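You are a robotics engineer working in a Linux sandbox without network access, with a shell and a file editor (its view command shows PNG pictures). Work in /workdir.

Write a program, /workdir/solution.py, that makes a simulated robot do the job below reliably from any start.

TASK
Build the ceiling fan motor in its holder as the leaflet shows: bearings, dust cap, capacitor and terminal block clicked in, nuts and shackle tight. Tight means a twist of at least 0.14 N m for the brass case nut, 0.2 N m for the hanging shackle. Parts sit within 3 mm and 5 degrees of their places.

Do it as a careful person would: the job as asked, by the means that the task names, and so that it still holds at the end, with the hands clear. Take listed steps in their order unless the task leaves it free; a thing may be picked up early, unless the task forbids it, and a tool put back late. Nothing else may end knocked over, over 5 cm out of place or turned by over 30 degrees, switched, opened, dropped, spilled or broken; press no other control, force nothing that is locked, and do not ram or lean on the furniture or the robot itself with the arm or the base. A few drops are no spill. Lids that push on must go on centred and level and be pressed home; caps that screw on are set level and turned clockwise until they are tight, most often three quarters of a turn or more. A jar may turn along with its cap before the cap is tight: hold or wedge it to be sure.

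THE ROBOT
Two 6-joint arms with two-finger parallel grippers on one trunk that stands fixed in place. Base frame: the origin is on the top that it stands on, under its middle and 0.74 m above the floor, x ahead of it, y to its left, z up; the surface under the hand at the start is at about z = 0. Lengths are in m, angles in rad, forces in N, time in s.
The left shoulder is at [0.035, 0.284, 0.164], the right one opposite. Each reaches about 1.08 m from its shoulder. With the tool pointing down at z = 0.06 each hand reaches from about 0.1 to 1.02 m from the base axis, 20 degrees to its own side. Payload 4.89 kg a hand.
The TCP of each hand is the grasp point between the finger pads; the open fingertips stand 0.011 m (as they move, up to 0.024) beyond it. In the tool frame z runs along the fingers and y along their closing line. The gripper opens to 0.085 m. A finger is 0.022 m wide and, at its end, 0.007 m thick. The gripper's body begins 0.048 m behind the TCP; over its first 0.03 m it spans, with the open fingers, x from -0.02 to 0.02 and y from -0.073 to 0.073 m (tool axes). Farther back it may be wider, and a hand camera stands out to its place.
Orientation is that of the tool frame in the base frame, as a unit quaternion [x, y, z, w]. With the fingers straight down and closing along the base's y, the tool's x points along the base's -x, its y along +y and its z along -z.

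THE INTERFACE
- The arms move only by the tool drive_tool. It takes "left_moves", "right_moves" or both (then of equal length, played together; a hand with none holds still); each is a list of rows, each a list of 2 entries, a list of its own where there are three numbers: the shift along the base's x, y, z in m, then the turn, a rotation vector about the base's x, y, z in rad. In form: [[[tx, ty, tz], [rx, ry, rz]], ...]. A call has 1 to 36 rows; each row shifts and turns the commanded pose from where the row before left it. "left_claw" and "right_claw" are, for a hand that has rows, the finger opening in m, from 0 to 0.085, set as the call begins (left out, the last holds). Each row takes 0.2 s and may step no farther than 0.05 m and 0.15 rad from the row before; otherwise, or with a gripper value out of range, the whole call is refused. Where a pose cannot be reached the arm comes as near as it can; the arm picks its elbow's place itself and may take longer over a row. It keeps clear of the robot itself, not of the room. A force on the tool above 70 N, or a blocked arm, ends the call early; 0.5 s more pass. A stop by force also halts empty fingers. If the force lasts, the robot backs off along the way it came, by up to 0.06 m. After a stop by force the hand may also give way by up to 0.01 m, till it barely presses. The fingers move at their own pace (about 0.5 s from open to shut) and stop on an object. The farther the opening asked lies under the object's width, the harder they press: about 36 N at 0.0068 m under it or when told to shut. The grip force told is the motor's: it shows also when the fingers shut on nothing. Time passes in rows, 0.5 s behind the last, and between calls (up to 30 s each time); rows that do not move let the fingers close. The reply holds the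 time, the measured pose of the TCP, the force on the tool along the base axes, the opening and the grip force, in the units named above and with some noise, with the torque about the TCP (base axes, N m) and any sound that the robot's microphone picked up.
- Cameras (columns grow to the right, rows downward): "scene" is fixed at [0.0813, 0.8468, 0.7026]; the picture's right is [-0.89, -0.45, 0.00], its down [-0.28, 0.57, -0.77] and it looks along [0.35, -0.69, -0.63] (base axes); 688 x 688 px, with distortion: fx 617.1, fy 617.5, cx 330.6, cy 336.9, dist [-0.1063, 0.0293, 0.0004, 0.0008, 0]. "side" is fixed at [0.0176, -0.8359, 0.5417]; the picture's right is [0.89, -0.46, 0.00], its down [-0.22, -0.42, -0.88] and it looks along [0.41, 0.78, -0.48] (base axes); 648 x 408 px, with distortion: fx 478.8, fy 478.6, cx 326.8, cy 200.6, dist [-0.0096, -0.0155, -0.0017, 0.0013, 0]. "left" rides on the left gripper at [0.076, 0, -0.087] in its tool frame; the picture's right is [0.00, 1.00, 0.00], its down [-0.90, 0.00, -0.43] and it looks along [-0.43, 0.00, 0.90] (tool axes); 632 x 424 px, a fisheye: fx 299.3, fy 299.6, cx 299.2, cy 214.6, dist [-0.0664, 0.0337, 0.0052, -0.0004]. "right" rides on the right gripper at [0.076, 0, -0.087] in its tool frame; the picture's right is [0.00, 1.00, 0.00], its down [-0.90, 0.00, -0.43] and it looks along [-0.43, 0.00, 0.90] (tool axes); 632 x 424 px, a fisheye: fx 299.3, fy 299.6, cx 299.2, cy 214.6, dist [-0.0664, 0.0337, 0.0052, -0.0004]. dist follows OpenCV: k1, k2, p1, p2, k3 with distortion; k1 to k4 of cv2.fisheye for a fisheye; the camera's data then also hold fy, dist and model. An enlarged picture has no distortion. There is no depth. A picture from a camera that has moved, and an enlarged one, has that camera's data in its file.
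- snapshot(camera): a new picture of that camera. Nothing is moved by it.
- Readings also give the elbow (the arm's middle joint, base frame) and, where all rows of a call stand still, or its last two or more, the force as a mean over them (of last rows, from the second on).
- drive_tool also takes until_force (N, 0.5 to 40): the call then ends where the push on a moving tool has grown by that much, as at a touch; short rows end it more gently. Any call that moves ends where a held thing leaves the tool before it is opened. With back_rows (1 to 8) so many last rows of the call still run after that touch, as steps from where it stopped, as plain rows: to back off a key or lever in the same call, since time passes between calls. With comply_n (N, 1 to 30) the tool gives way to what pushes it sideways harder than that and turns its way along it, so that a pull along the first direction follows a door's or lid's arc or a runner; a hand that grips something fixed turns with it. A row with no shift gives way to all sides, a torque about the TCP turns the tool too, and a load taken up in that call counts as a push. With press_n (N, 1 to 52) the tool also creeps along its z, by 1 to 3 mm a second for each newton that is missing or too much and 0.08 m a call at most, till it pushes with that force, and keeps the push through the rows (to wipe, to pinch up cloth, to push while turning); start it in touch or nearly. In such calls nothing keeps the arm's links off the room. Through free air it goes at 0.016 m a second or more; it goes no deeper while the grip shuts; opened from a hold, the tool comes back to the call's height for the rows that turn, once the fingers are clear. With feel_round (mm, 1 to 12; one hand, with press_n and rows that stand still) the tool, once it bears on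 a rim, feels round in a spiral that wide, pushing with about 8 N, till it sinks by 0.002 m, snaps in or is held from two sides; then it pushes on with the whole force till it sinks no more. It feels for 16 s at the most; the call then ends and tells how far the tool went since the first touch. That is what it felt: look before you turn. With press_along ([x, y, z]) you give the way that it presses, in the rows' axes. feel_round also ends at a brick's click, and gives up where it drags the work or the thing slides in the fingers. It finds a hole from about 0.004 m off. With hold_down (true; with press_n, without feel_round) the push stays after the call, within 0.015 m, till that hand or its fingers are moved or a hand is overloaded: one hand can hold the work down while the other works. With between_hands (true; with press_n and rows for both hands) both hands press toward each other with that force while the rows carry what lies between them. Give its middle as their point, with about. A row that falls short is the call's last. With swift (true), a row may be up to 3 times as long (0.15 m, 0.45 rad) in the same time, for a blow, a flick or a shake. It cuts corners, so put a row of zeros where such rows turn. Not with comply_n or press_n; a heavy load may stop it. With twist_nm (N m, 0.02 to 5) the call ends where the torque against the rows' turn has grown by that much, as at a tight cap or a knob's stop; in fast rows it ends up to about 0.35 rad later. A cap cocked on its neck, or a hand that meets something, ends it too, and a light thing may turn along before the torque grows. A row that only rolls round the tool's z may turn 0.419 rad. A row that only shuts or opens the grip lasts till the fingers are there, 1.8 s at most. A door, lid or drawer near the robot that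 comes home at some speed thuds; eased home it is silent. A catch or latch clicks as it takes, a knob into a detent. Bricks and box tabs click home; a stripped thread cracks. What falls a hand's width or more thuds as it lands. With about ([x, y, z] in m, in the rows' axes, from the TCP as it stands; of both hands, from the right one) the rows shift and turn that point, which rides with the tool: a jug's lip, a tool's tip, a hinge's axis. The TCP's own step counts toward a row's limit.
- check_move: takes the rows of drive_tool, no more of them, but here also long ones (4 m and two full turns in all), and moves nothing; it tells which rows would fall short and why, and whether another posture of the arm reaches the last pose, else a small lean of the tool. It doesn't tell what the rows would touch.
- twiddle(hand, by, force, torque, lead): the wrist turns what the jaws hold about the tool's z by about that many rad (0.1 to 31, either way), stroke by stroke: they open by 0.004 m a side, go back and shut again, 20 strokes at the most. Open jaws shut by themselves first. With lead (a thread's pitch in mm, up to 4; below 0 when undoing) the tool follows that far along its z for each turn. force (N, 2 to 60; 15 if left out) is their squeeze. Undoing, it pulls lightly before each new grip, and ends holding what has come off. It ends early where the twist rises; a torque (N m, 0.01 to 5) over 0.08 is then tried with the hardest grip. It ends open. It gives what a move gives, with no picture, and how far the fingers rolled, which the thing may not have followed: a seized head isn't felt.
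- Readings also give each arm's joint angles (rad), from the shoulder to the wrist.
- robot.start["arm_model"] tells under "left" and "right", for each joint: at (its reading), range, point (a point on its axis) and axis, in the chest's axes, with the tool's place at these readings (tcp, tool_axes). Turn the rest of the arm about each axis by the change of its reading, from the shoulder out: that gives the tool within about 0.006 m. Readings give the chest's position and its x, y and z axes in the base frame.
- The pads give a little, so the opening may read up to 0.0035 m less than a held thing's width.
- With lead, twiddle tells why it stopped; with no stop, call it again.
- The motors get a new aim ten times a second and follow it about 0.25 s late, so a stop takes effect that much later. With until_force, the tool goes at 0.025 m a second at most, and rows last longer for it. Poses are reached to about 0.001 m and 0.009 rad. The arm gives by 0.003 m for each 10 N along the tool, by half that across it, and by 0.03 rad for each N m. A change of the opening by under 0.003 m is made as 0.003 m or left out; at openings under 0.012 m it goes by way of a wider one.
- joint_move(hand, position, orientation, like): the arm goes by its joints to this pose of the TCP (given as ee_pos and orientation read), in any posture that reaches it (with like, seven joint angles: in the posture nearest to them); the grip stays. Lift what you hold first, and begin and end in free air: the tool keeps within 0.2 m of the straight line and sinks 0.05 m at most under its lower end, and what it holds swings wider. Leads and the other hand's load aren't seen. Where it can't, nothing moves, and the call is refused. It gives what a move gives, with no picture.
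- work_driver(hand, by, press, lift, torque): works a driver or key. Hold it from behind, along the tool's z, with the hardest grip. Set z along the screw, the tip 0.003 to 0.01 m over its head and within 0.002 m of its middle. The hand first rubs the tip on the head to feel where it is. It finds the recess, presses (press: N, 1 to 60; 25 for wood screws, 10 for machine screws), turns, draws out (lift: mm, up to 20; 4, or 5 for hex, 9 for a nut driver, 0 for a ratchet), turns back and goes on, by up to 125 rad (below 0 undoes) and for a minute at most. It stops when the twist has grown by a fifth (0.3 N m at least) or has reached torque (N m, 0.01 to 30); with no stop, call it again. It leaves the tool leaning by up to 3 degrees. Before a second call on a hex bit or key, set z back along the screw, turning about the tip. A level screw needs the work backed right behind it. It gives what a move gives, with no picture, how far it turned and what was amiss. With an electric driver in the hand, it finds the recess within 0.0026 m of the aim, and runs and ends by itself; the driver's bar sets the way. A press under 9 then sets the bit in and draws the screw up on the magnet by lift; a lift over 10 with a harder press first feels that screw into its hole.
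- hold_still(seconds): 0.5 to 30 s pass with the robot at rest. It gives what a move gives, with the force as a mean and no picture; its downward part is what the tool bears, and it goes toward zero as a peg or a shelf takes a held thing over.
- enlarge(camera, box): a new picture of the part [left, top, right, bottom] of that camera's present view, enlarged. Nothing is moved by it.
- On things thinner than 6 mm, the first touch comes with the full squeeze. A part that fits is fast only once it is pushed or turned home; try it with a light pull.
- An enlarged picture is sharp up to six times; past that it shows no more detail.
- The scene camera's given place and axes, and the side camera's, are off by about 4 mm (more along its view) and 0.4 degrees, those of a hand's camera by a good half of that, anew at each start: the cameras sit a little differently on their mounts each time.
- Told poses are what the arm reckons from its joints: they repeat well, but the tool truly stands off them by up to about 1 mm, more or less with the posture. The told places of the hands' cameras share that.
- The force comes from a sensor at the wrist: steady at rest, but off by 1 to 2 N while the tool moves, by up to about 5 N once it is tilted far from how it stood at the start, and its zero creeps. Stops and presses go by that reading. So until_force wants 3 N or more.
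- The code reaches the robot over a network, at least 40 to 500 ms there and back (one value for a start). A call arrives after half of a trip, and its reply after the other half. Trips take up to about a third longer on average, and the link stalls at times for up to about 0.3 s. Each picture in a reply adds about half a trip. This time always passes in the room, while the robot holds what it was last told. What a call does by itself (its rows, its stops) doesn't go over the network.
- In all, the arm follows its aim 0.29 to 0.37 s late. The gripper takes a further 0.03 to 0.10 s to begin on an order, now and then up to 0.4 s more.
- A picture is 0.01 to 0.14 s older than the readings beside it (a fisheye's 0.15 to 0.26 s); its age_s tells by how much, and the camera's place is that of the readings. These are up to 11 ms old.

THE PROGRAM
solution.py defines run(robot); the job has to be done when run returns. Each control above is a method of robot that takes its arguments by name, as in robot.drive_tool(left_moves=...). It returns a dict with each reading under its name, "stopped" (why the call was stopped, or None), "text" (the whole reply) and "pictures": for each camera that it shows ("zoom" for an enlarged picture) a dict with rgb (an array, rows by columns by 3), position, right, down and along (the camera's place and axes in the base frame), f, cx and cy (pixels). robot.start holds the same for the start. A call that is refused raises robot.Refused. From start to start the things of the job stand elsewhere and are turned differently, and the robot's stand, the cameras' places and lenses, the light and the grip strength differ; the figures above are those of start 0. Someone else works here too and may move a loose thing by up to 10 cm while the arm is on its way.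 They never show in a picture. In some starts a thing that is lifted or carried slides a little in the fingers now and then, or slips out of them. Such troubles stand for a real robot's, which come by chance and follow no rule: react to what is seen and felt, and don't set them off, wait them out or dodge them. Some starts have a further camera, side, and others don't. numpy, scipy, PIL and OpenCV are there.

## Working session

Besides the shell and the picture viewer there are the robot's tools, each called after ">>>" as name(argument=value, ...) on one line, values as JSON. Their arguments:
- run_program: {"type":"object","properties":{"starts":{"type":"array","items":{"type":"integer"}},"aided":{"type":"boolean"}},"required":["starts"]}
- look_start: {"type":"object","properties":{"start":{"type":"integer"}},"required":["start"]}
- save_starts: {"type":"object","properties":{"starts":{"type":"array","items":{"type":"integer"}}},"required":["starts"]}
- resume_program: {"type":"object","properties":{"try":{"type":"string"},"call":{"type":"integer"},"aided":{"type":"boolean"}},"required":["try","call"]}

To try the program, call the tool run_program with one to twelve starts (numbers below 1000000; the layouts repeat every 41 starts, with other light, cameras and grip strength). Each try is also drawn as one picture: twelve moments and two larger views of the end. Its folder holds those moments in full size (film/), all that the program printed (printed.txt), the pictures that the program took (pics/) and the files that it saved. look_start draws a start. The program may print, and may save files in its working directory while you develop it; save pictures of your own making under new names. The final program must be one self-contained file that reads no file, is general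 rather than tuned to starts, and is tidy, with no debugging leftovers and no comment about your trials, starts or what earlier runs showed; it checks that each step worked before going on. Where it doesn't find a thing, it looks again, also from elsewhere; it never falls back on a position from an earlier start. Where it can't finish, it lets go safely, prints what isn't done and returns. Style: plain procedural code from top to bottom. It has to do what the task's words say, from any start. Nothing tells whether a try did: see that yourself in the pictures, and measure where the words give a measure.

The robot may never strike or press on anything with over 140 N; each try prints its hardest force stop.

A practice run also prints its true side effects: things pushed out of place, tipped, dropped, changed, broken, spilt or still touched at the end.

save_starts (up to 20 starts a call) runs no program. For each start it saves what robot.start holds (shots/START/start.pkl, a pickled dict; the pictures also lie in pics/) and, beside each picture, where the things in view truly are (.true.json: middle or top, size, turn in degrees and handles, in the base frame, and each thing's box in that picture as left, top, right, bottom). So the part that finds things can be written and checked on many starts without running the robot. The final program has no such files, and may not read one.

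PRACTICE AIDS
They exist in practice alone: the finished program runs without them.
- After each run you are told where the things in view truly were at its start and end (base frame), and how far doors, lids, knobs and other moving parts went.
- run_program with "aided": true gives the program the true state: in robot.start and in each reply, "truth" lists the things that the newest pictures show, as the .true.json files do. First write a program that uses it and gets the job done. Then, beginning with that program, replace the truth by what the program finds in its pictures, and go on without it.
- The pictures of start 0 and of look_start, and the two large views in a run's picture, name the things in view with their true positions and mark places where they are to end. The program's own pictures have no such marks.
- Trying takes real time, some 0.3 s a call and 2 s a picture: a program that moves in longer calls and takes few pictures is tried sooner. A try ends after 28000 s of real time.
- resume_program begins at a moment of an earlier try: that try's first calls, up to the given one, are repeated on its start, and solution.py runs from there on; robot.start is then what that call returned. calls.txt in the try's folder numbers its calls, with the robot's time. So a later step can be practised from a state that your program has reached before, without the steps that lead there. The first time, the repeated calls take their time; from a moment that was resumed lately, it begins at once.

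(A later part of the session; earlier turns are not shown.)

```bash
cd /workdir && wc -l src/*.py dev/*.py && cat build.sh
```

```text
   188 src/10_arm.py
   147 src/20_shapes.py
   213 src/30_sight.py
   202 src/35_find.py
   286 src/40_move.py
   266 src/50_look.py
   188 src/60_grip.py
   102 src/70_handle.py
   118 src/80_fit.py
    64 dev/base0.py
    39 dev/common.py
    16 dev/e1.py
    28 dev/e10.py
    26 dev/e11.py
    47 dev/e2.py
    33 dev/e3.py
    38 dev/e4.py
    12 dev/e5.py
    14 dev/e6.py
    17 dev/e7.py
    24 dev/e8.py
    24 dev/e9.py
     3 dev/f13.py
    33 dev/hooks.py
    13 dev/hough.py
    29 dev/kin.py
    31 dev/lib.py
    10 dev/m1.py
    29 dev/m2.py
    17 dev/m3.py
    21 dev/m4.py
     8 dev/m5.py
    27 dev/meas.py
    13 dev/mont.py
    15 dev/ortho.py
    11 dev/plot.py
     7 dev/q.py
     6 dev/sub.py
    15 dev/t1.py
    23 dev/t10.py
    18 dev/t11.py
    20 dev/t12.py
    30 dev/t13.py
    28 dev/t14.py
     7 dev/t15.py
    25 dev/t2.py
    28 dev/t3.py
    21 dev/t4.py
    13 dev/t5.py
    19 dev/t6.py
     9 dev/t7.py
     9 dev/t8.py
    15 dev/t9.py
     7 dev/truth.py
  2652 total
#!/bin/bash
# build.sh            -> final solution.py ; build.sh dev/x.py -> dev build with hooks and that file appended
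cd /workdir
if [ -z "$1" ]; then cat src/*.py > solution.py; else cat src/*.py dev/hooks.py "$@" > solution.py; fi
python3 -m py_compile solution.py && wc -l solution.py
```

```bash
cd /workdir && cat src/10_arm.py src/20_shapes.py
```

```text
import cv2
import numpy as np
from scipy.ndimage import maximum_filter
from scipy.spatial import cKDTree
from scipy.spatial.transform import Rotation

MM = 0.001
UP = np.array([0., 0., 1.])
HANDS = ('right', 'left')
OTHER = {'left': 'right', 'right': 'left'}
MIRROR = {'left': np.array([1., -1., 1.]), 'right': np.ones(3)}
SHOULDER = np.array([0.06, -0.42, 0.164])
JOINT_LOW = np.array([-2.9, -1.6, 0.2, -1.1, 0.45, -2.95])
JOINT_HIGH = np.array([2.9, 1.9, 2.8, 4.7, 2.7, 2.95])
CAMERA_AT = np.array([0.0757, 0., -0.087])
CAMERA_AXES = Rotation.from_euler('zy', [90, -25.5], degrees=True).as_matrix()
STILL = [[0, 0, 0], [0, 0, 0]]

W = {}


class Trouble(Exception):
    """A step did not work."""


class Missing(Trouble):
    """A part is not where it was thought to be."""


class Lost(Exception):
    """The job cannot be finished."""


# ---------------------------------------------------------------- geometry

def rot(v):
    return cv2.Rodrigues(np.asarray(v, float))[0]


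def rotvec(R):
    return Rotation.from_matrix(R).as_rotvec()


def norm(v):
    return np.linalg.norm(v, axis=-1)


def unit(v):
    v = np.asarray(v, float)
    return v / (norm(v)[..., None] + 1e-12)


def cross(a, b):
    return np.array([a[1] * b[2] - a[2] * b[1], a[2] * b[0] - a[0] * b[2], a[0] * b[1] - a[1] * b[0]])


def level(angle):
    return np.array([np.cos(angle), np.sin(angle), 0.])


def frame(p=(0, 0, 0), R=None):
    T = np.eye(4)
    T[:3, 3] = p
    if R is not None:
        T[:3, :3] = R
    return T


def inverse(T):
    return frame(-T[:3, :3].T @ T[:3, 3], T[:3, :3].T)


def moved(T, points):
    return points @ T[:3, :3].T + T[:3, 3]


def shifted(T, d):
    return frame(T[:3, 3] + d, T[:3, :3])


def turned(T, v, about=None):
    about = T[:3, 3] if about is None else about
    return frame(about + rot(v) @ (T[:3, 3] - about), rot(v) @ T[:3, :3])


def swing(a, b):
    """The shortest turn that takes direction a to direction b, as a rotation vector."""
    n = cross(a, b)
    return (unit(n) if norm(n) > 1e-9 else np.array([1., 0, 0])) * np.arctan2(norm(n), a @ b)


def heading(v):
    return np.arctan2(v[1], v[0])


def tilt_of(T):
    return np.arccos(np.clip(T[2, 2], -1, 1))


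def downward(yaw, lean=0.):
    """Tool axes with the fingers down, leaning towards yaw. At a positive lean the camera is on the upper side."""
    return rot([0, 0, yaw]) @ rot([0, np.pi - lean, 0]) @ rot([0, 0, np.pi])


# ---------------------------------------------------------------- the arms' shape

def joints_for(hand, T):
    """The joint angles for a pose of the tool; None if it is out of reach."""
    m = MIRROR[hand]
    z, x = T[:3, 2] * m, T[:3, 0] * m
    w = T[:3, 3] * m - 0.242 * z - SHOULDER
    r = np.hypot(w[0], w[1])
    if r < 0.15:
        return None
    q1 = heading(w) - np.arcsin(0.134 / r)
    ahead, side = level(q1), level(q1 + np.pi / 2)
    u = unit(cross(z, side))
    a, b = (w - 0.1 * u) @ ahead, (w - 0.1 * u)[2]
    c = (a * a + b * b - 0.425 ** 2 - 0.392 ** 2) / (2 * 0.425 * 0.392)
    if abs(c) > 1:
        return None
    q3 = np.arccos(c)
    q2 = np.arctan2(a, b) - np.arctan2(0.392 * np.sin(q3), 0.425 + 0.392 * c)
    q = np.array([q1, q2, q3, q2 + q3 + np.arctan2(u[2], u @ ahead), np.arccos(z @ side),
                  np.arctan2(x @ cross(u, z), -x @ u)])
    return q if np.all(q > JOINT_LOW) and np.all(q < JOINT_HIGH) else None


def arm_at(hand, q):
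    """The tool's frame, and balls (x, y, z, radius) that fill the arm: 28 for its links, then 12 for its wrist."""
    ahead, side = level(q[0]), level(q[0] + np.pi / 2)
    elbow = SHOULDER + 0.425 * (ahead * np.sin(q[1]) + UP * np.cos(q[1]))
    wrist = elbow + 0.392 * (ahead * np.sin(q[1] + q[2]) + UP * np.cos(q[1] + q[2]))
    u = ahead * np.cos(q[3] - q[1] - q[2]) + UP * np.sin(q[3] - q[1] - q[2])
    z = side * np.cos(q[4]) + cross(side, u) * np.sin(q[4])
    x = cross(u, z) * np.sin(q[5]) - u * np.cos(q[5])
    w = wrist + 0.134 * side + 0.1 * u
    links = [(SHOULDER - 0.14 * UP, SHOULDER + 0.01 * UP, 0.072, 4),
             (SHOULDER + 0.06 * side, SHOULDER + 0.16 * side, 0.066, 4),
             (0.9 * SHOULDER + 0.1 * elbow + 0.138 * side, elbow + 0.138 * side, 0.058, 9),
             (elbow + 0.01 * side, elbow + 0.16 * side, 0.064, 3),
             (0.9 * elbow + 0.1 * wrist, 0.15 * elbow + 0.85 * wrist, 0.046, 8),
             (wrist - 0.02 * side, wrist + 0.09 * side, 0.047, 4),
             (w - 0.125 * u, w - 0.04 * u, 0.047, 3),
             (w - 0.025 * z, w + 0.09 * z, 0.045, 5)]
    m = MIRROR[hand]
    balls = np.vstack([np.c_[np.linspace(a, b, n) * m, np.full(n, r)] for a, b, r, n in links])
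    return frame((w + 0.242 * z) * m, np.c_[x * m, cross(z * m, x * m), z * m]), balls


def finger_reach(width):
    """How far the fingertips stand beyond the TCP at this opening."""
    return 0.0243 - 0.05715 + np.sqrt(0.05715 ** 2 - ((width - 0.012) / 2) ** 2)


def hand_boxes(width, shut=None):
    """Low and high corners of boxes that fill the hand while it shuts from width to shut. The pads come first."""
    shut = width if shut is None else shut
    tip, root = finger_reach(shut) / MM, finger_reach(width) / MM - 37.5
    a, b = shut / 2 / MM, width / 2 / MM
    finger = [(-11, a, root, 11, b + 7, tip), (-8, a + 7, root, 8, b + 14, tip - 6),
              (-14, a + 1, root - 22, 14, b + 36, root + 4)]
    boxes = [box for x0, y0, z0, x1, y1, z1 in finger
             for box in ((x0, y0, z0, x1, y1, z1), (x0, -y1, z0, x1, -y0, z1))]
    span = 67 + b / 5
    boxes += [(-21, -span, -100, 21, span, -46), (-21, a - 8, -50, 21, b + 20, root - 8),
              (-21, -b - 20, -50, 21, 8 - a, root - 8), (-40, -32, -160, 40, 32, -98), (-26, -41, -160, 26, 41, -98),
              (-58, -22, -122, -30, 22, -80), (62, -17, -116, 101, 17, -79), (38, -8, -128, 75, 8, -100)]
    return np.array(boxes).reshape(-1, 2, 3) * MM


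def box_gaps(boxes, points):
    """Distance of every point from every box."""
    middle, half = np.float32([boxes.mean(1), (boxes[:, 1] - boxes[:, 0]) / 2])[..., None]
    squares = 0
    for i, along in enumerate(np.ascontiguousarray(points.T, np.float32)):
        squares = squares + np.maximum(abs(along - middle[:, i]) - half[:, i], 0) ** 2
    return np.sqrt(squares)


def ball_gap(a, b):
    return (norm(a[:, None, :3] - b[:, :3]) - a[:, None, 3] - b[:, 3]).min()


def own_gap(T, balls, boxes):
    """How near the hand and wrist come to their own arm."""
    hand = box_gaps(boxes, moved(inverse(T), balls[:28, :3])) - balls[:28, 3]
    return min(hand.min(), ball_gap(balls[32:], balls[:17]))


# ---------------------------------------------------------------- the parts' shapes (in mm, z up as they are fitted)

def lathe(*profile, at=(0, 0, 0), turn=(0, 0, 0), sides=32, stretch=(1, 1)):
    """A turned body. The profile runs outwards, up and inwards: (radius, height[, paint from here on])."""
    paint = []
    for point in profile:
        paint.append(point[2] if len(point) > 2 else paint[-1])
    rz = np.array([point[:2] for point in profile], float)
    a = (np.arange(sides) + 0.5) * 2 * np.pi / sides
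    ring = np.c_[np.cos(a), np.sin(a)] * stretch * (1 + (np.pi / sides) ** 2 / 3 if sides > 6 else 1)
    grid = np.dstack([rz[:, None, :1] * ring, np.repeat(rz[:, 1:], sides, 1)])
    return (grid @ rot(turn).T + at) * MM, paint


def brick(x0, x1, y0, y1, z0, z1, paint):
    return lathe((0, z0, paint), (2 ** 0.5, z0), (2 ** 0.5, z1), (0, z1), sides=4,
                 at=((x0 + x1) / 2, (y0 + y1) / 2, 0), stretch=((x1 - x0) / 2, (y1 - y0) / 2))


def rod(r, z0, z1, paint, sides=16, **place):
    return lathe((0, z0, paint), (r, z0), (r, z1), (0, z1), sides=sides, **place)


def shape(pieces, step):
    """Faces of the pieces, and samples of their edges and of their skin, about step mm apart."""
    faces, edges, skin = [], [], []
    for grid, paint in pieces:
        quads = np.stack([grid, np.roll(grid, -1, 1), np.roll(grid, (-1, -1), (0, 1)), np.roll(grid, -1, 0)], 2)
        normals = np.cross(quads[:, :, 2] - quads[:, :, 0], quads[:, :, 3] - quads[:, :, 1])
        real, normals, sides = norm(normals)[:, 0] > 1e-10, unit(normals), grid.shape[1]
        for i in np.flatnonzero(real):
            faces.append(quads[i])
            a, b, c, d = quads[i].transpose(1, 0, 2)
            crease = normals[i, 0] @ normals[i - 1, 0] < 0.93 or paint[i] != paint[i - 1]
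            for p, q, beside, sharp in ((a, b, normals[i - 1], crease), (a, d, np.roll(normals[i], 1, 0), sides <= 6)):
                length = norm(q - p).max()
                if length > 1e-5 and np.abs(beside - normals[i]).max() + (q is b) * sharp > 1e-6:
                    count = int(length / step / MM) + 1
                    for s in (np.arange(count) + 0.5) / count:
                        edges.append(np.c_[p + s * (q - p), unit(q - p), normals[i], beside,
                                           np.full(sides, sharp), norm(q - p) / count])
            rows = int(norm(d - a).max() / step / MM) + 1
            for t in (np.arange(rows) + 0.5) / rows:
                p, q = a + t * (d - a), b + t * (c - b)
                count = int(norm(q - p).max() / step / MM) + 1
                for s in (np.arange(count) + 0.5) / count:
                    skin.append(np.c_[p + s * (q - p), normals[i], norm(q - p) * norm(d - a) / count / rows,
                                      np.full(sides, list(PAINTS).index(paint[i]))])
    edges, skin = np.vstack(edges), np.vstack(skin)
    cloud = np.vstack([edges[edges[:, 12] > 0, :3], skin[:, :3]])
    cloud = cloud[np.unique(np.round(cloud / step / MM), axis=0, return_index=True)[1]]
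    low, high = cloud.min(0), cloud.max(0)
    return dict(faces=np.vstack(faces), edges=edges, skin=skin, cloud=cloud, middle=(low + high) / 2,
                height=high[2], size=norm(cloud - (low + high) / 2).max(),
                paint=list(PAINTS)[np.argmax(np.bincount(skin[:, 7].astype(int), skin[:, 6] * (skin[:, 7] > 0)))])


# Each paint's ranges of log brightness, log red/green and log green/blue, against those of the bench top.
PAINTS = {'any': None,
          'brass': ((-1.6, 1.2), (-0.3, 0.25), (0.22, 2.0)),
          'yellow': ((-0.2, 1.0), (-0.25, 0.1), (0.2, 1.2)),
          'copper': ((-1.0, 0.6), (0.18, 0.8), (-0.1, 0.5)),
          'coil': ((-1.5, 0.6), (0.2, 1.0), (0.1, 1.5)),
          'red': ((-0.6, 0.8), (0.12, 1.0), (-0.6, -0.02)),
          'blue': ((-0.7, 0.7), (-1.0, -0.3), (-1.3, -0.55)),
          'navy': ((-1.3, 0.1), (-0.6, -0.17), (-0.9, -0.33)),
          'black': ((-3.5, -0.65), (-0.5, 0.03), (-0.6, -0.03)),
          'white': ((-0.05, 1.3), (-0.45, -0.06), (-0.5, -0.05)),
          'steel': ((-0.4, 1.2), (-0.45, -0.09), (-0.55, -0.1)),
          'iron': ((-1.5, 0.2), (-0.45, -0.09), (-0.55, -0.1)),
          'grey': ((-3.5, 1.2), (-0.45, -0.07), (-0.55, -0.08)),
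          'metal': ((-0.75, 1.2), (-0.45, -0.05), (-0.55, -0.07)),
          'wood': ((-1.0, 0.6), (-0.09, 0.1), (-0.11, 0.17))}

STUD_RADIUS = 73
STUDS = [level(a)[:2] * STUD_RADIUS for a in np.radians([0, 120, 240])]
FLANGE, STUD_TOP = 44, 64
WASHER_PITCH = 46


def bearing(bore, seal, outer, height, paint):
    return [lathe((bore + 0.7, 0, 'steel'), (seal[0], 0, paint), (seal[1], 0, 'steel'), (outer - 0.4, 0, 'any'),
                  (outer, 0.4), (outer, height - 0.4), (outer - 0.4, height, 'steel'), (seal[1], height, paint),
                  (seal[0], height, 'steel'), (bore + 0.7, height, 'any'), (bore, height - 0.7), (bore, 0.7))]


def stud(x, y):
    return lathe((0, FLANGE, 'any'), (2.5, FLANGE), (2.5, STUD_TOP - 1.6), (1.5, STUD_TOP), (0, STUD_TOP), at=(x, y, 0), sides=16)


def build_shapes():
    across = (np.pi / 2, 0, 0)
    case = [lathe((0, 12, 'any'), (50, 12), (62, 41), (80, 41), (80, 43), (79, FLANGE, 'iron'), (66, FLANGE, 'metal'),
                  (61.5, FLANGE, 'any'), (60.3, 42.8), (60.3, 34), (53.3, 34, 'iron'), (38, 16), (20.8, 16, 'any'), (20.8, 27),
                  (17.3, 27), (16.1, 25.9), (16.1, 21), (10.8, 21), (10.8, 16), (0, 16), sides=64)]
    case += [stud(x, y) for x, y in STUDS]
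    upper_shaft = [(7.4, 72), (4.9, 72), (4.9, 139.5, 'grey'), (5, 152.5, 'any'), (4, 155.5), (0, 155.5)]
    pocket = [brick(-34.1, -32.1, -17.3, 17.3, 3, 7.8, 'navy'), brick(-15.9, -13.9, -17.3, 17.3, 3, 7.8, 'navy'),
              brick(-32.1, -15.9, -17.3, -15.3, 3, 7.8, 'navy'), brick(-32.1, -15.9, 15.3, 17.3, 3, 7.8, 'navy')]
    pieces = {
        'case': (case, 4),
        'holder': ([brick(-92, 92, -92, 92, 0, 10, 'any'),
                    lathe((66, 10, 'any'), (86, 10), (86, 39), (66, 39), sides=48)], 4),
        'tray': ([brick(-65, 65, -75, 75, 0, 12, 'any'), brick(0, 8, -66, 66, 12, 20, 'any')]
                 + [rod(r, 12, 22, 'any', at=(x, y, 0)) for x, y, r in
                    ((-37, -22, 2.3), (-37, 14, 2.3), (-37, 50, 2.3), (45, -38, 4.5), (45, 14, 4.5), (45, 52, 6.5))], 4),
        'stand': ([lathe((11, 0, 'any'), (46, 0), (46, 19, 'wood'), (11, 19, 'any'), sides=48)], 4),
        'red bearing': (bearing(6.05, (8.15, 13.75), 16, 10, 'red'), 2.5),
        'blue bearing': (bearing(7.5, (9.9, 15), 17.5, 11, 'blue'), 2.5),
        'rotor ring': ([lathe((51, 0, 'any'), (57.3, 0), (57.3, 2.9), (59.9, 2.9), (59.9, 16.9), (57.3, 16.9, 'yellow'),
                              (57.3, 20), (51, 20, 'any'), (51, 16.9), (48.8, 16.9), (48.8, 2.9), (51, 2.9), sides=64)], 4),
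        'stator': ([lathe((0, 0, 'any'), (5.9, 0), (5.9, 10), (10.5, 10), (10.5, 37.8), (7.4, 37.8), *upper_shaft),
                    lathe((10.5, 14.7, 'any'), (48.5, 14.7), (48.5, 26.8), (44, 26.8, 'coil'), (38, 31), (26, 31),
                          (19, 26.8, 'any'), (10.5, 26.8), sides=48)], 3),
        'shaft': ([lathe((0, 52, 'any'), (7.4, 52), *upper_shaft, at=(0, 0, 22))], 1.5),
        'stud': ([stud(0, 0)], 0.7),
        'studs': ([stud(x, y) for x, y in STUDS], 1),
        'holes': ([rod(3, 4.45, 4.5, 'any', at=(x, y, 0)) for x, y in STUDS], 1),
        'spacer': ([lathe((8.3, 0, 'brass'), (10.7, 0), (10.7, 14), (8.3, 14), (7.65, 13.3), (7.65, 0.7))], 2.5),
        'cover': ([lathe((61, 0, 'any'), (63.5, 0), (63.5, 2, 'copper'), (80, 2), (80, 4.5), (63.9, 4.5), (63.9, 13),
                         (61.6, 16.5), (42, 22.5), (22, 25, 'any'), (22, 36.3), (21.4, 37), (18.7, 37), (17.7, 35.8),
                         (17.7, 30), (12, 30), (12, 23), sides=64)], 4),
        'washer': ([lathe((3.2, 0, 'steel'), (7.7, 0, 'any'), (8, 0.3), (8, 1.7), (7.7, 2, 'steel'), (3.2, 2, 'any'), (2.9, 1.7),
                          (2.9, 0.3))], 1.5),
        'nut': ([lathe((0, 14, 'any'), (3, 14), (3, 0, 'brass'), (5.5, 0), (5.5, 16), (9.2, 16), (9.8, 16.9), (9.8, 27.1), (9.2, 28),
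                       (0, 28))], 2),
        'dust cap': ([lathe((22.3, 0, 'any'), (25, 0), (25, 11), (23.9, 12, 'steel'), (8.25, 12, 'any'), (8.25, 10),
                            (22.3, 10))], 3),
        'carrier plate': ([lathe((5.2, 0, 'navy'), (40, 0), (40, 3), (9.4, 3), (9.4, 27.8), (5.2, 27.8, 'any'), sides=48),
                           lathe((12.7, 3, 'navy'), (14.7, 3), (14.7, 10), (12.7, 10), at=(25, 0, 0))] + pocket, 3),
        'terminal block': ([brick(-7.7, 7.7, -15, 15, 0, 11.5, 'white')]
                           + [brick(-7.7, 7.7, y - 3.6, y + 3.6, 11.5, 17, 'white') for y in (-10.2, 0, 10.2)]
                           + [rod(2.3, 17, 17.1, 'any', 8, at=(x, y, 0)) for x in (-4, 4) for y in (-10, 0, 10)], 2),
        'capacitor': ([lathe((0, 0, 'white'), (11.8, 0), (12.6, 0.8), (12.6, 38), (11.5, 38, 'red'), (0, 38)),
                       rod(2.5, 38, 42, 'any', 8)], 2.5),
        'sleeve': ([lathe((5.8, 0, 'black'), (9.4, 0), (9.4, 27), (5.8, 27), (5.15, 26.3), (5.15, 0.7))], 2.5),
        'canopy': ([lathe((41, 0, 'copper'), (43, 0), (43, 42), (36.7, 53.2), (14.6, 56), (14.6, 67.2), (13.8, 68),
                          (4.9, 68, 'any'), (4.9, 54), (41, 42), sides=48)], 4),
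        'shackle': ([lathe((0, 14, 'any'), (5, 14), (5, 0, 'metal'), (12.5, 0), (12.5, 17), (0, 17)),
                     brick(-12, 12, -13.2, 13.2, 17, 21, 'metal'), brick(-12, 12, -13.2, -11.2, 21, 53.5, 'metal'),
                     brick(-12, 12, 11.2, 13.2, 21, 53.5, 'metal'),
                     rod(4.2, -16.2, 16.2, 'any', 8, at=(0, 0, 41.6), turn=across),
                     lathe((0, -11, 'black'), (13.3, -11), (13.3, -7), (9, -2), (9, 2), (13.3, 7), (13.3, 11), (0, 11),
                           at=(0, 0, 41.6), turn=across, sides=24)], 2.5)}
    return {kind: shape(*made) for kind, made in pieces.items()}
```

```bash
cd /workdir && cat src/30_sight.py
```

```text
# ---------------------------------------------------------------- pictures and matching shapes to them

def project(pic, points):
    v = (points - pic['eye']) @ pic['axes'].T
    return v[..., :2] / v[..., 2:] * pic['f'] + pic['centre']


def ray_at(pic, uv):
    return unit(np.r_[(np.asarray(uv) - pic['centre']) / pic['f'], 1] @ pic['axes'])


def on_level(pic, uv, z):
    ray = ray_at(pic, uv)
    return pic['eye'] + ray * (z - pic['eye'][2]) / ray[2]


def in_view(pic, points, border=4):
    uv = project(pic, points)
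    ahead = (points - pic['eye']) @ pic['axes'][2] > 0.02
    return ahead & (uv.min(-1) > border) & (uv.max(-1) < len(pic['rgb']) - 1 - border)


def hidden(eye, points, faces):
    """Which points lie behind one of the faces, seen from the eye."""
    corners = (faces - eye).astype(np.float32)
    normals = np.cross(corners[:, 2] - corners[:, 0], corners[:, 3] - corners[:, 1])
    front = (normals * corners[:, 0]).sum(1) < 0
    corners, normals = corners[front], normals[front]
    rays = ((points - eye) * (1 - 0.0006 / norm(points - eye))[:, None]).astype(np.float32)
    hit = rays @ normals.T < (normals * corners[:, 0]).sum(1)
    for i in range(4):
        hit &= rays @ np.cross(corners[:, i], corners[:, i - 1] - corners[:, i]).T >= 0
    return hit.any(1)


def seen(form, T, pic, points):
    """Which of a shape's points (in its own frame) the picture shows."""
    world = moved(T, points)
    good = in_view(pic, world)
    good[good] = ~hidden(moved(inverse(T), pic['eye']), points[good], form['faces'])
    for screen in pic['screens']:
        good[good] = ~hidden(pic['eye'], world[good], screen)
    return good


def thinned(rows, most):
    return rows if len(rows) <= most else rows[(np.arange(most) * 0.618034 % 1 * len(rows)).astype(int)]


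def outline(form, T, pic, most=900):
    """The shape's edges in the picture: their points, pixels, normals in the picture and lengths."""
    e = form['edges']
    to_eye = moved(inverse(T), pic['eye']) - e[:, :3]
    one, two = (e[:, 6:9] * to_eye).sum(1) > 0, (e[:, 9:12] * to_eye).sum(1) > 0
    e = thinned(e[(one != two) | (one & (e[:, 12] > 0))], most)
    e = e[seen(form, T, pic, e[:, :3])]
    points = moved(T, e[:, :3])
    uv = project(pic, points)
    along = project(pic, points + e[:, 3:6] @ T[:3, :3].T * MM) - uv
    return points, uv, unit(along)[:, ::-1] * [1, -1], norm(along) * e[:, 13]


def painted(form, T, pic, most=300):
    """The shape's painted skin in the picture: pixels, paints and areas."""
    s = form['skin']
    facing = (s[:, 3:6] * unit(moved(inverse(T), pic['eye']) - s[:, :3])).sum(1)
    s = thinned(np.c_[s, facing][(facing > 0.1) & (s[:, 7] > 0)], most)
    s = s[seen(form, T, pic, s[:, :3])]
    return project(pic, moved(T, s[:, :3])), s[:, 7].astype(int), s[:, 6] * s[:, 8]


def tones(rgb):
    r, g, b = np.moveaxis(rgb.astype(np.float32) + 4, -1, 0)
    return np.stack([np.log(r + g + b), np.log(r / g), np.log(g / b)], -1)


def paint_map(tone, paint):
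    """How well each pixel's tone matches a paint, from 0 to 1."""
    out = np.ones(tone.shape[:-1], np.float32)
    for i, ((low, high), soft) in enumerate(zip(PAINTS[paint], (0.3, 0.08, 0.1))):
        out *= np.clip(np.minimum(tone[..., i] - low, high - tone[..., i]) / soft + 0.5, 0, 1)
    return out


def layer(pic, shrink, name):
    """A map made from the picture at 1/shrink of its size: a paint's share, or the edges' doubled direction."""
    if (shrink, name) not in pic['layers']:
        small = cv2.resize(pic['rgb'].astype(np.float32), None, fx=1 / shrink, fy=1 / shrink, interpolation=cv2.INTER_AREA)
        if name == 'edges':
            soft = cv2.GaussianBlur(np.sqrt(small + 4), (0, 0), 0.7)
            gx, gy = cv2.Sobel(soft, -1, 1, 0) / 8, cv2.Sobel(soft, -1, 0, 1) / 8
            xx, xy, yy = (gx * gx).sum(2), (gx * gy).sum(2), (gy * gy).sum(2)
            out = np.dstack([xx - yy, 2 * xy]) / (xx + yy + 0.06 + 0.12 * np.sqrt(xx + yy))[..., None]
        else:
            out = paint_map(tones(cv2.GaussianBlur(small, (0, 0), 0.7)) - W['bench'][pic['hand']], name)[..., None]
        pic['layers'][shrink, name] = np.pad(out, ((64, 64), (64, 64), (0, 0)))
    return pic['layers'][shrink, name]


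def slide_sum(image, uv, weights, shrink, reach):
    """The weighted sum of a layer at the pixels, for every shift of them up to reach."""
    u, v = np.round((uv + 0.5) / shrink - 0.5).astype(int).T + 64 - reach
    windows = np.lib.stride_tricks.sliding_window_view(image, (2 * reach + 1,) * 2, (0, 1))
    return np.tensordot(weights.astype(np.float32), windows[v, u], 2)


def match_map(form, T, pic, shrink, reach):
    """How well the shape matches the picture, by edges and by paint, for every shift of it up to reach."""
    _, uv, n, length = outline(form, T, pic, 500)
    if len(uv) < 20:
        return np.zeros((2 * reach + 1,) * 2)
    doubled = np.c_[n[:, 0] ** 2 - n[:, 1] ** 2, 2 * n[:, 0] * n[:, 1]] * (length / length.sum())[:, None]
    score = slide_sum(layer(pic, shrink, 'edges'), uv, doubled, shrink, reach)
    uv, paint, area = painted(form, T, pic)
    if len(uv) < 5:
        return score
    for i in set(paint):
        weights = area[paint == i, None] / area.sum()
        score += 0.7 * slide_sum(layer(pic, shrink, list(PAINTS)[i]), uv[paint == i], weights, shrink, reach)
    return score / 1.7


def shrink_for(pic, T, cell):
    return max(1, int(round(cell * pic['f'] / norm(T[:3, 3] - pic['eye']))))


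def spill(form, T, pic, shrink):
    """How much of the shape's main paint the picture shows just outside its outline."""
    points, uv, n, length = outline(form, T, pic, 150)
    side = np.c_[n, np.zeros(len(n))] @ pic['axes'] * 2.2 * MM
    beside = np.vstack([points + side, points - side])
    behind = moved(inverse(T), beside + unit(beside - pic['eye']) * 2 * form['size'])
    free = in_view(pic, beside) & ~hidden(moved(inverse(T), pic['eye']), behind, form['faces'])
    if free.sum() < 5 or form['paint'] in ('any', 'wood'):
        return 0.
    weights = np.tile(length, 2)[free, None]
    return slide_sum(layer(pic, shrink, form['paint']), project(pic, beside[free]), weights / weights.sum(), shrink, 0)[0, 0]


def match(form, T, pics, cell=0.4 * MM):
    scores = [match_map(form, T, pic, shrink_for(pic, T, cell), 0)[0, 0]
              - 0.4 * spill(form, T, pic, shrink_for(pic, T, cell)) for pic in pics]
    return float(np.mean(scores))


def search(form, poses, pics, reach, cell=0.6 * MM, rises=(0,)):
    """Each pose slid sideways, and by one of the rises, to where it matches best: (score, pose), the best first."""
    middle = np.mean([moved(T, form['middle']) for T in poses], 0)
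    across = np.arange(-int(reach / cell), int(reach / cell) + 1) * cell
    shifts = np.stack(np.meshgrid(across, across, rises), -1).reshape(-1, 3)
    maps = []
    for pic in pics:
        shrink = shrink_for(pic, frame(middle), cell)
        uv = np.clip(np.round((project(pic, middle + shifts) - project(pic, middle)) / shrink), -62, 62).astype(int)
        maps.append((pic, shrink, np.abs(uv).max(), uv + np.abs(uv).max()))
    found = []
    for T in poses:
        score = np.mean([match_map(form, T, pic, shrink, cells)[uv[:, 1], uv[:, 0]] for pic, shrink, cells, uv in maps], 0)
        found.append((float(score.max()), shifted(T, shifts[score.argmax()])))
    return sorted(found, key=lambda item: -item[0])


def edge_offsets(form, T, pic, reach):
    """For the shape's edge points: which way and how far (m) the picture's nearest edge lies, and a weight."""
    points, uv, n, length = outline(form, T, pic)
    if len(points) < 20:
        return np.zeros((0, 3)), np.zeros((0, 3)), np.zeros(0), np.zeros(0)
    scale = pic['f'] / np.median((points - pic['eye']) @ pic['axes'][2])
    sigma = max(reach * scale, 1.)
    step = max(0.5, sigma / 5)
    blur = round(max(0.7, step), 1)
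    if blur not in pic['layers']:
        pic['layers'][blur] = cv2.GaussianBlur(np.sqrt(pic['rgb'].astype(np.float32) + 4), (0, 0), blur)
    d = np.arange(-14, 15) * step
    profile = 0
    for side in (-2, 0, 2):
        at = (uv[:, None] + d[:, None] * n[:, None] + side * n[:, None, ::-1] * [1, -1]).astype(np.float32)
        profile = profile + cv2.remap(pic['layers'][blur], at, None, cv2.INTER_LINEAR, borderMode=cv2.BORDER_REPLICATE)
    slope = norm(profile[:, 2:] - profile[:, :-2]) / (6 * step) * max(blur, 1)
    before, here, after, d = slope[:, :-2], slope[:, 1:-1], slope[:, 2:], d[2:-2]
    merit = (here >= before) * (here > after) * here ** 2 / (here ** 2 + 0.06) * np.exp(-0.5 * (d / sigma) ** 2)
    i, j = np.arange(len(points)), merit.argmax(1)
    offset = d[j] + step * 0.5 * (after - before)[i, j] / np.maximum((2 * here - before - after)[i, j], 1e-6)
    v = (points - pic['eye']) @ pic['axes'].T
    way = np.c_[n, -(n * v[:, :2]).sum(1) / v[:, 2]] @ pic['axes']
    return points, way, np.clip(offset, d[0], d[-1]) * v[:, 2] / pic['f'], merit[i, j] * length / length.sum()


def robust_step(J, offset, weight, reach, prior, drift):
    """The least squares step that moves edges by their offsets, held back by a prior, with outliers faded out."""
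    step = np.zeros(J.shape[1])
    for _ in range(4):
        w = weight / (1 + ((offset - J @ step) / (0.5 * reach)) ** 2) * 40 / (0.15 * MM) ** 2
        step = np.linalg.solve(J.T @ (J * w[:, None]) + prior, J.T @ (w * offset) - prior @ drift)
    return step


def fit(form, T, pics, slack, axes=np.eye(3), reaches=(1.2, 0.8, 0.5, 0.35, 0.25)):
    """The pose near T that puts the shape's edges on those of the pictures.

    slack: how far it may be from T, in mm along and degrees about the three axes."""
    both = np.kron(np.eye(2), axes)
    prior = both @ np.diag((np.array(slack) * np.repeat([MM, np.pi / 180], 3)) ** -2.) @ both.T
    drift = np.zeros(6)
    for reach in reaches:
        middle = moved(T, form['middle'])
        points, way, offset, weight = map(np.concatenate, zip(*[edge_offsets(form, T, p, reach * MM) for p in pics]))
        step = robust_step(np.c_[way, np.cross(points - middle, way)], offset, weight, reach * MM, prior, drift)
        T = shifted(turned(T, step[3:], middle), step[:3])
        drift += step
    return T
```

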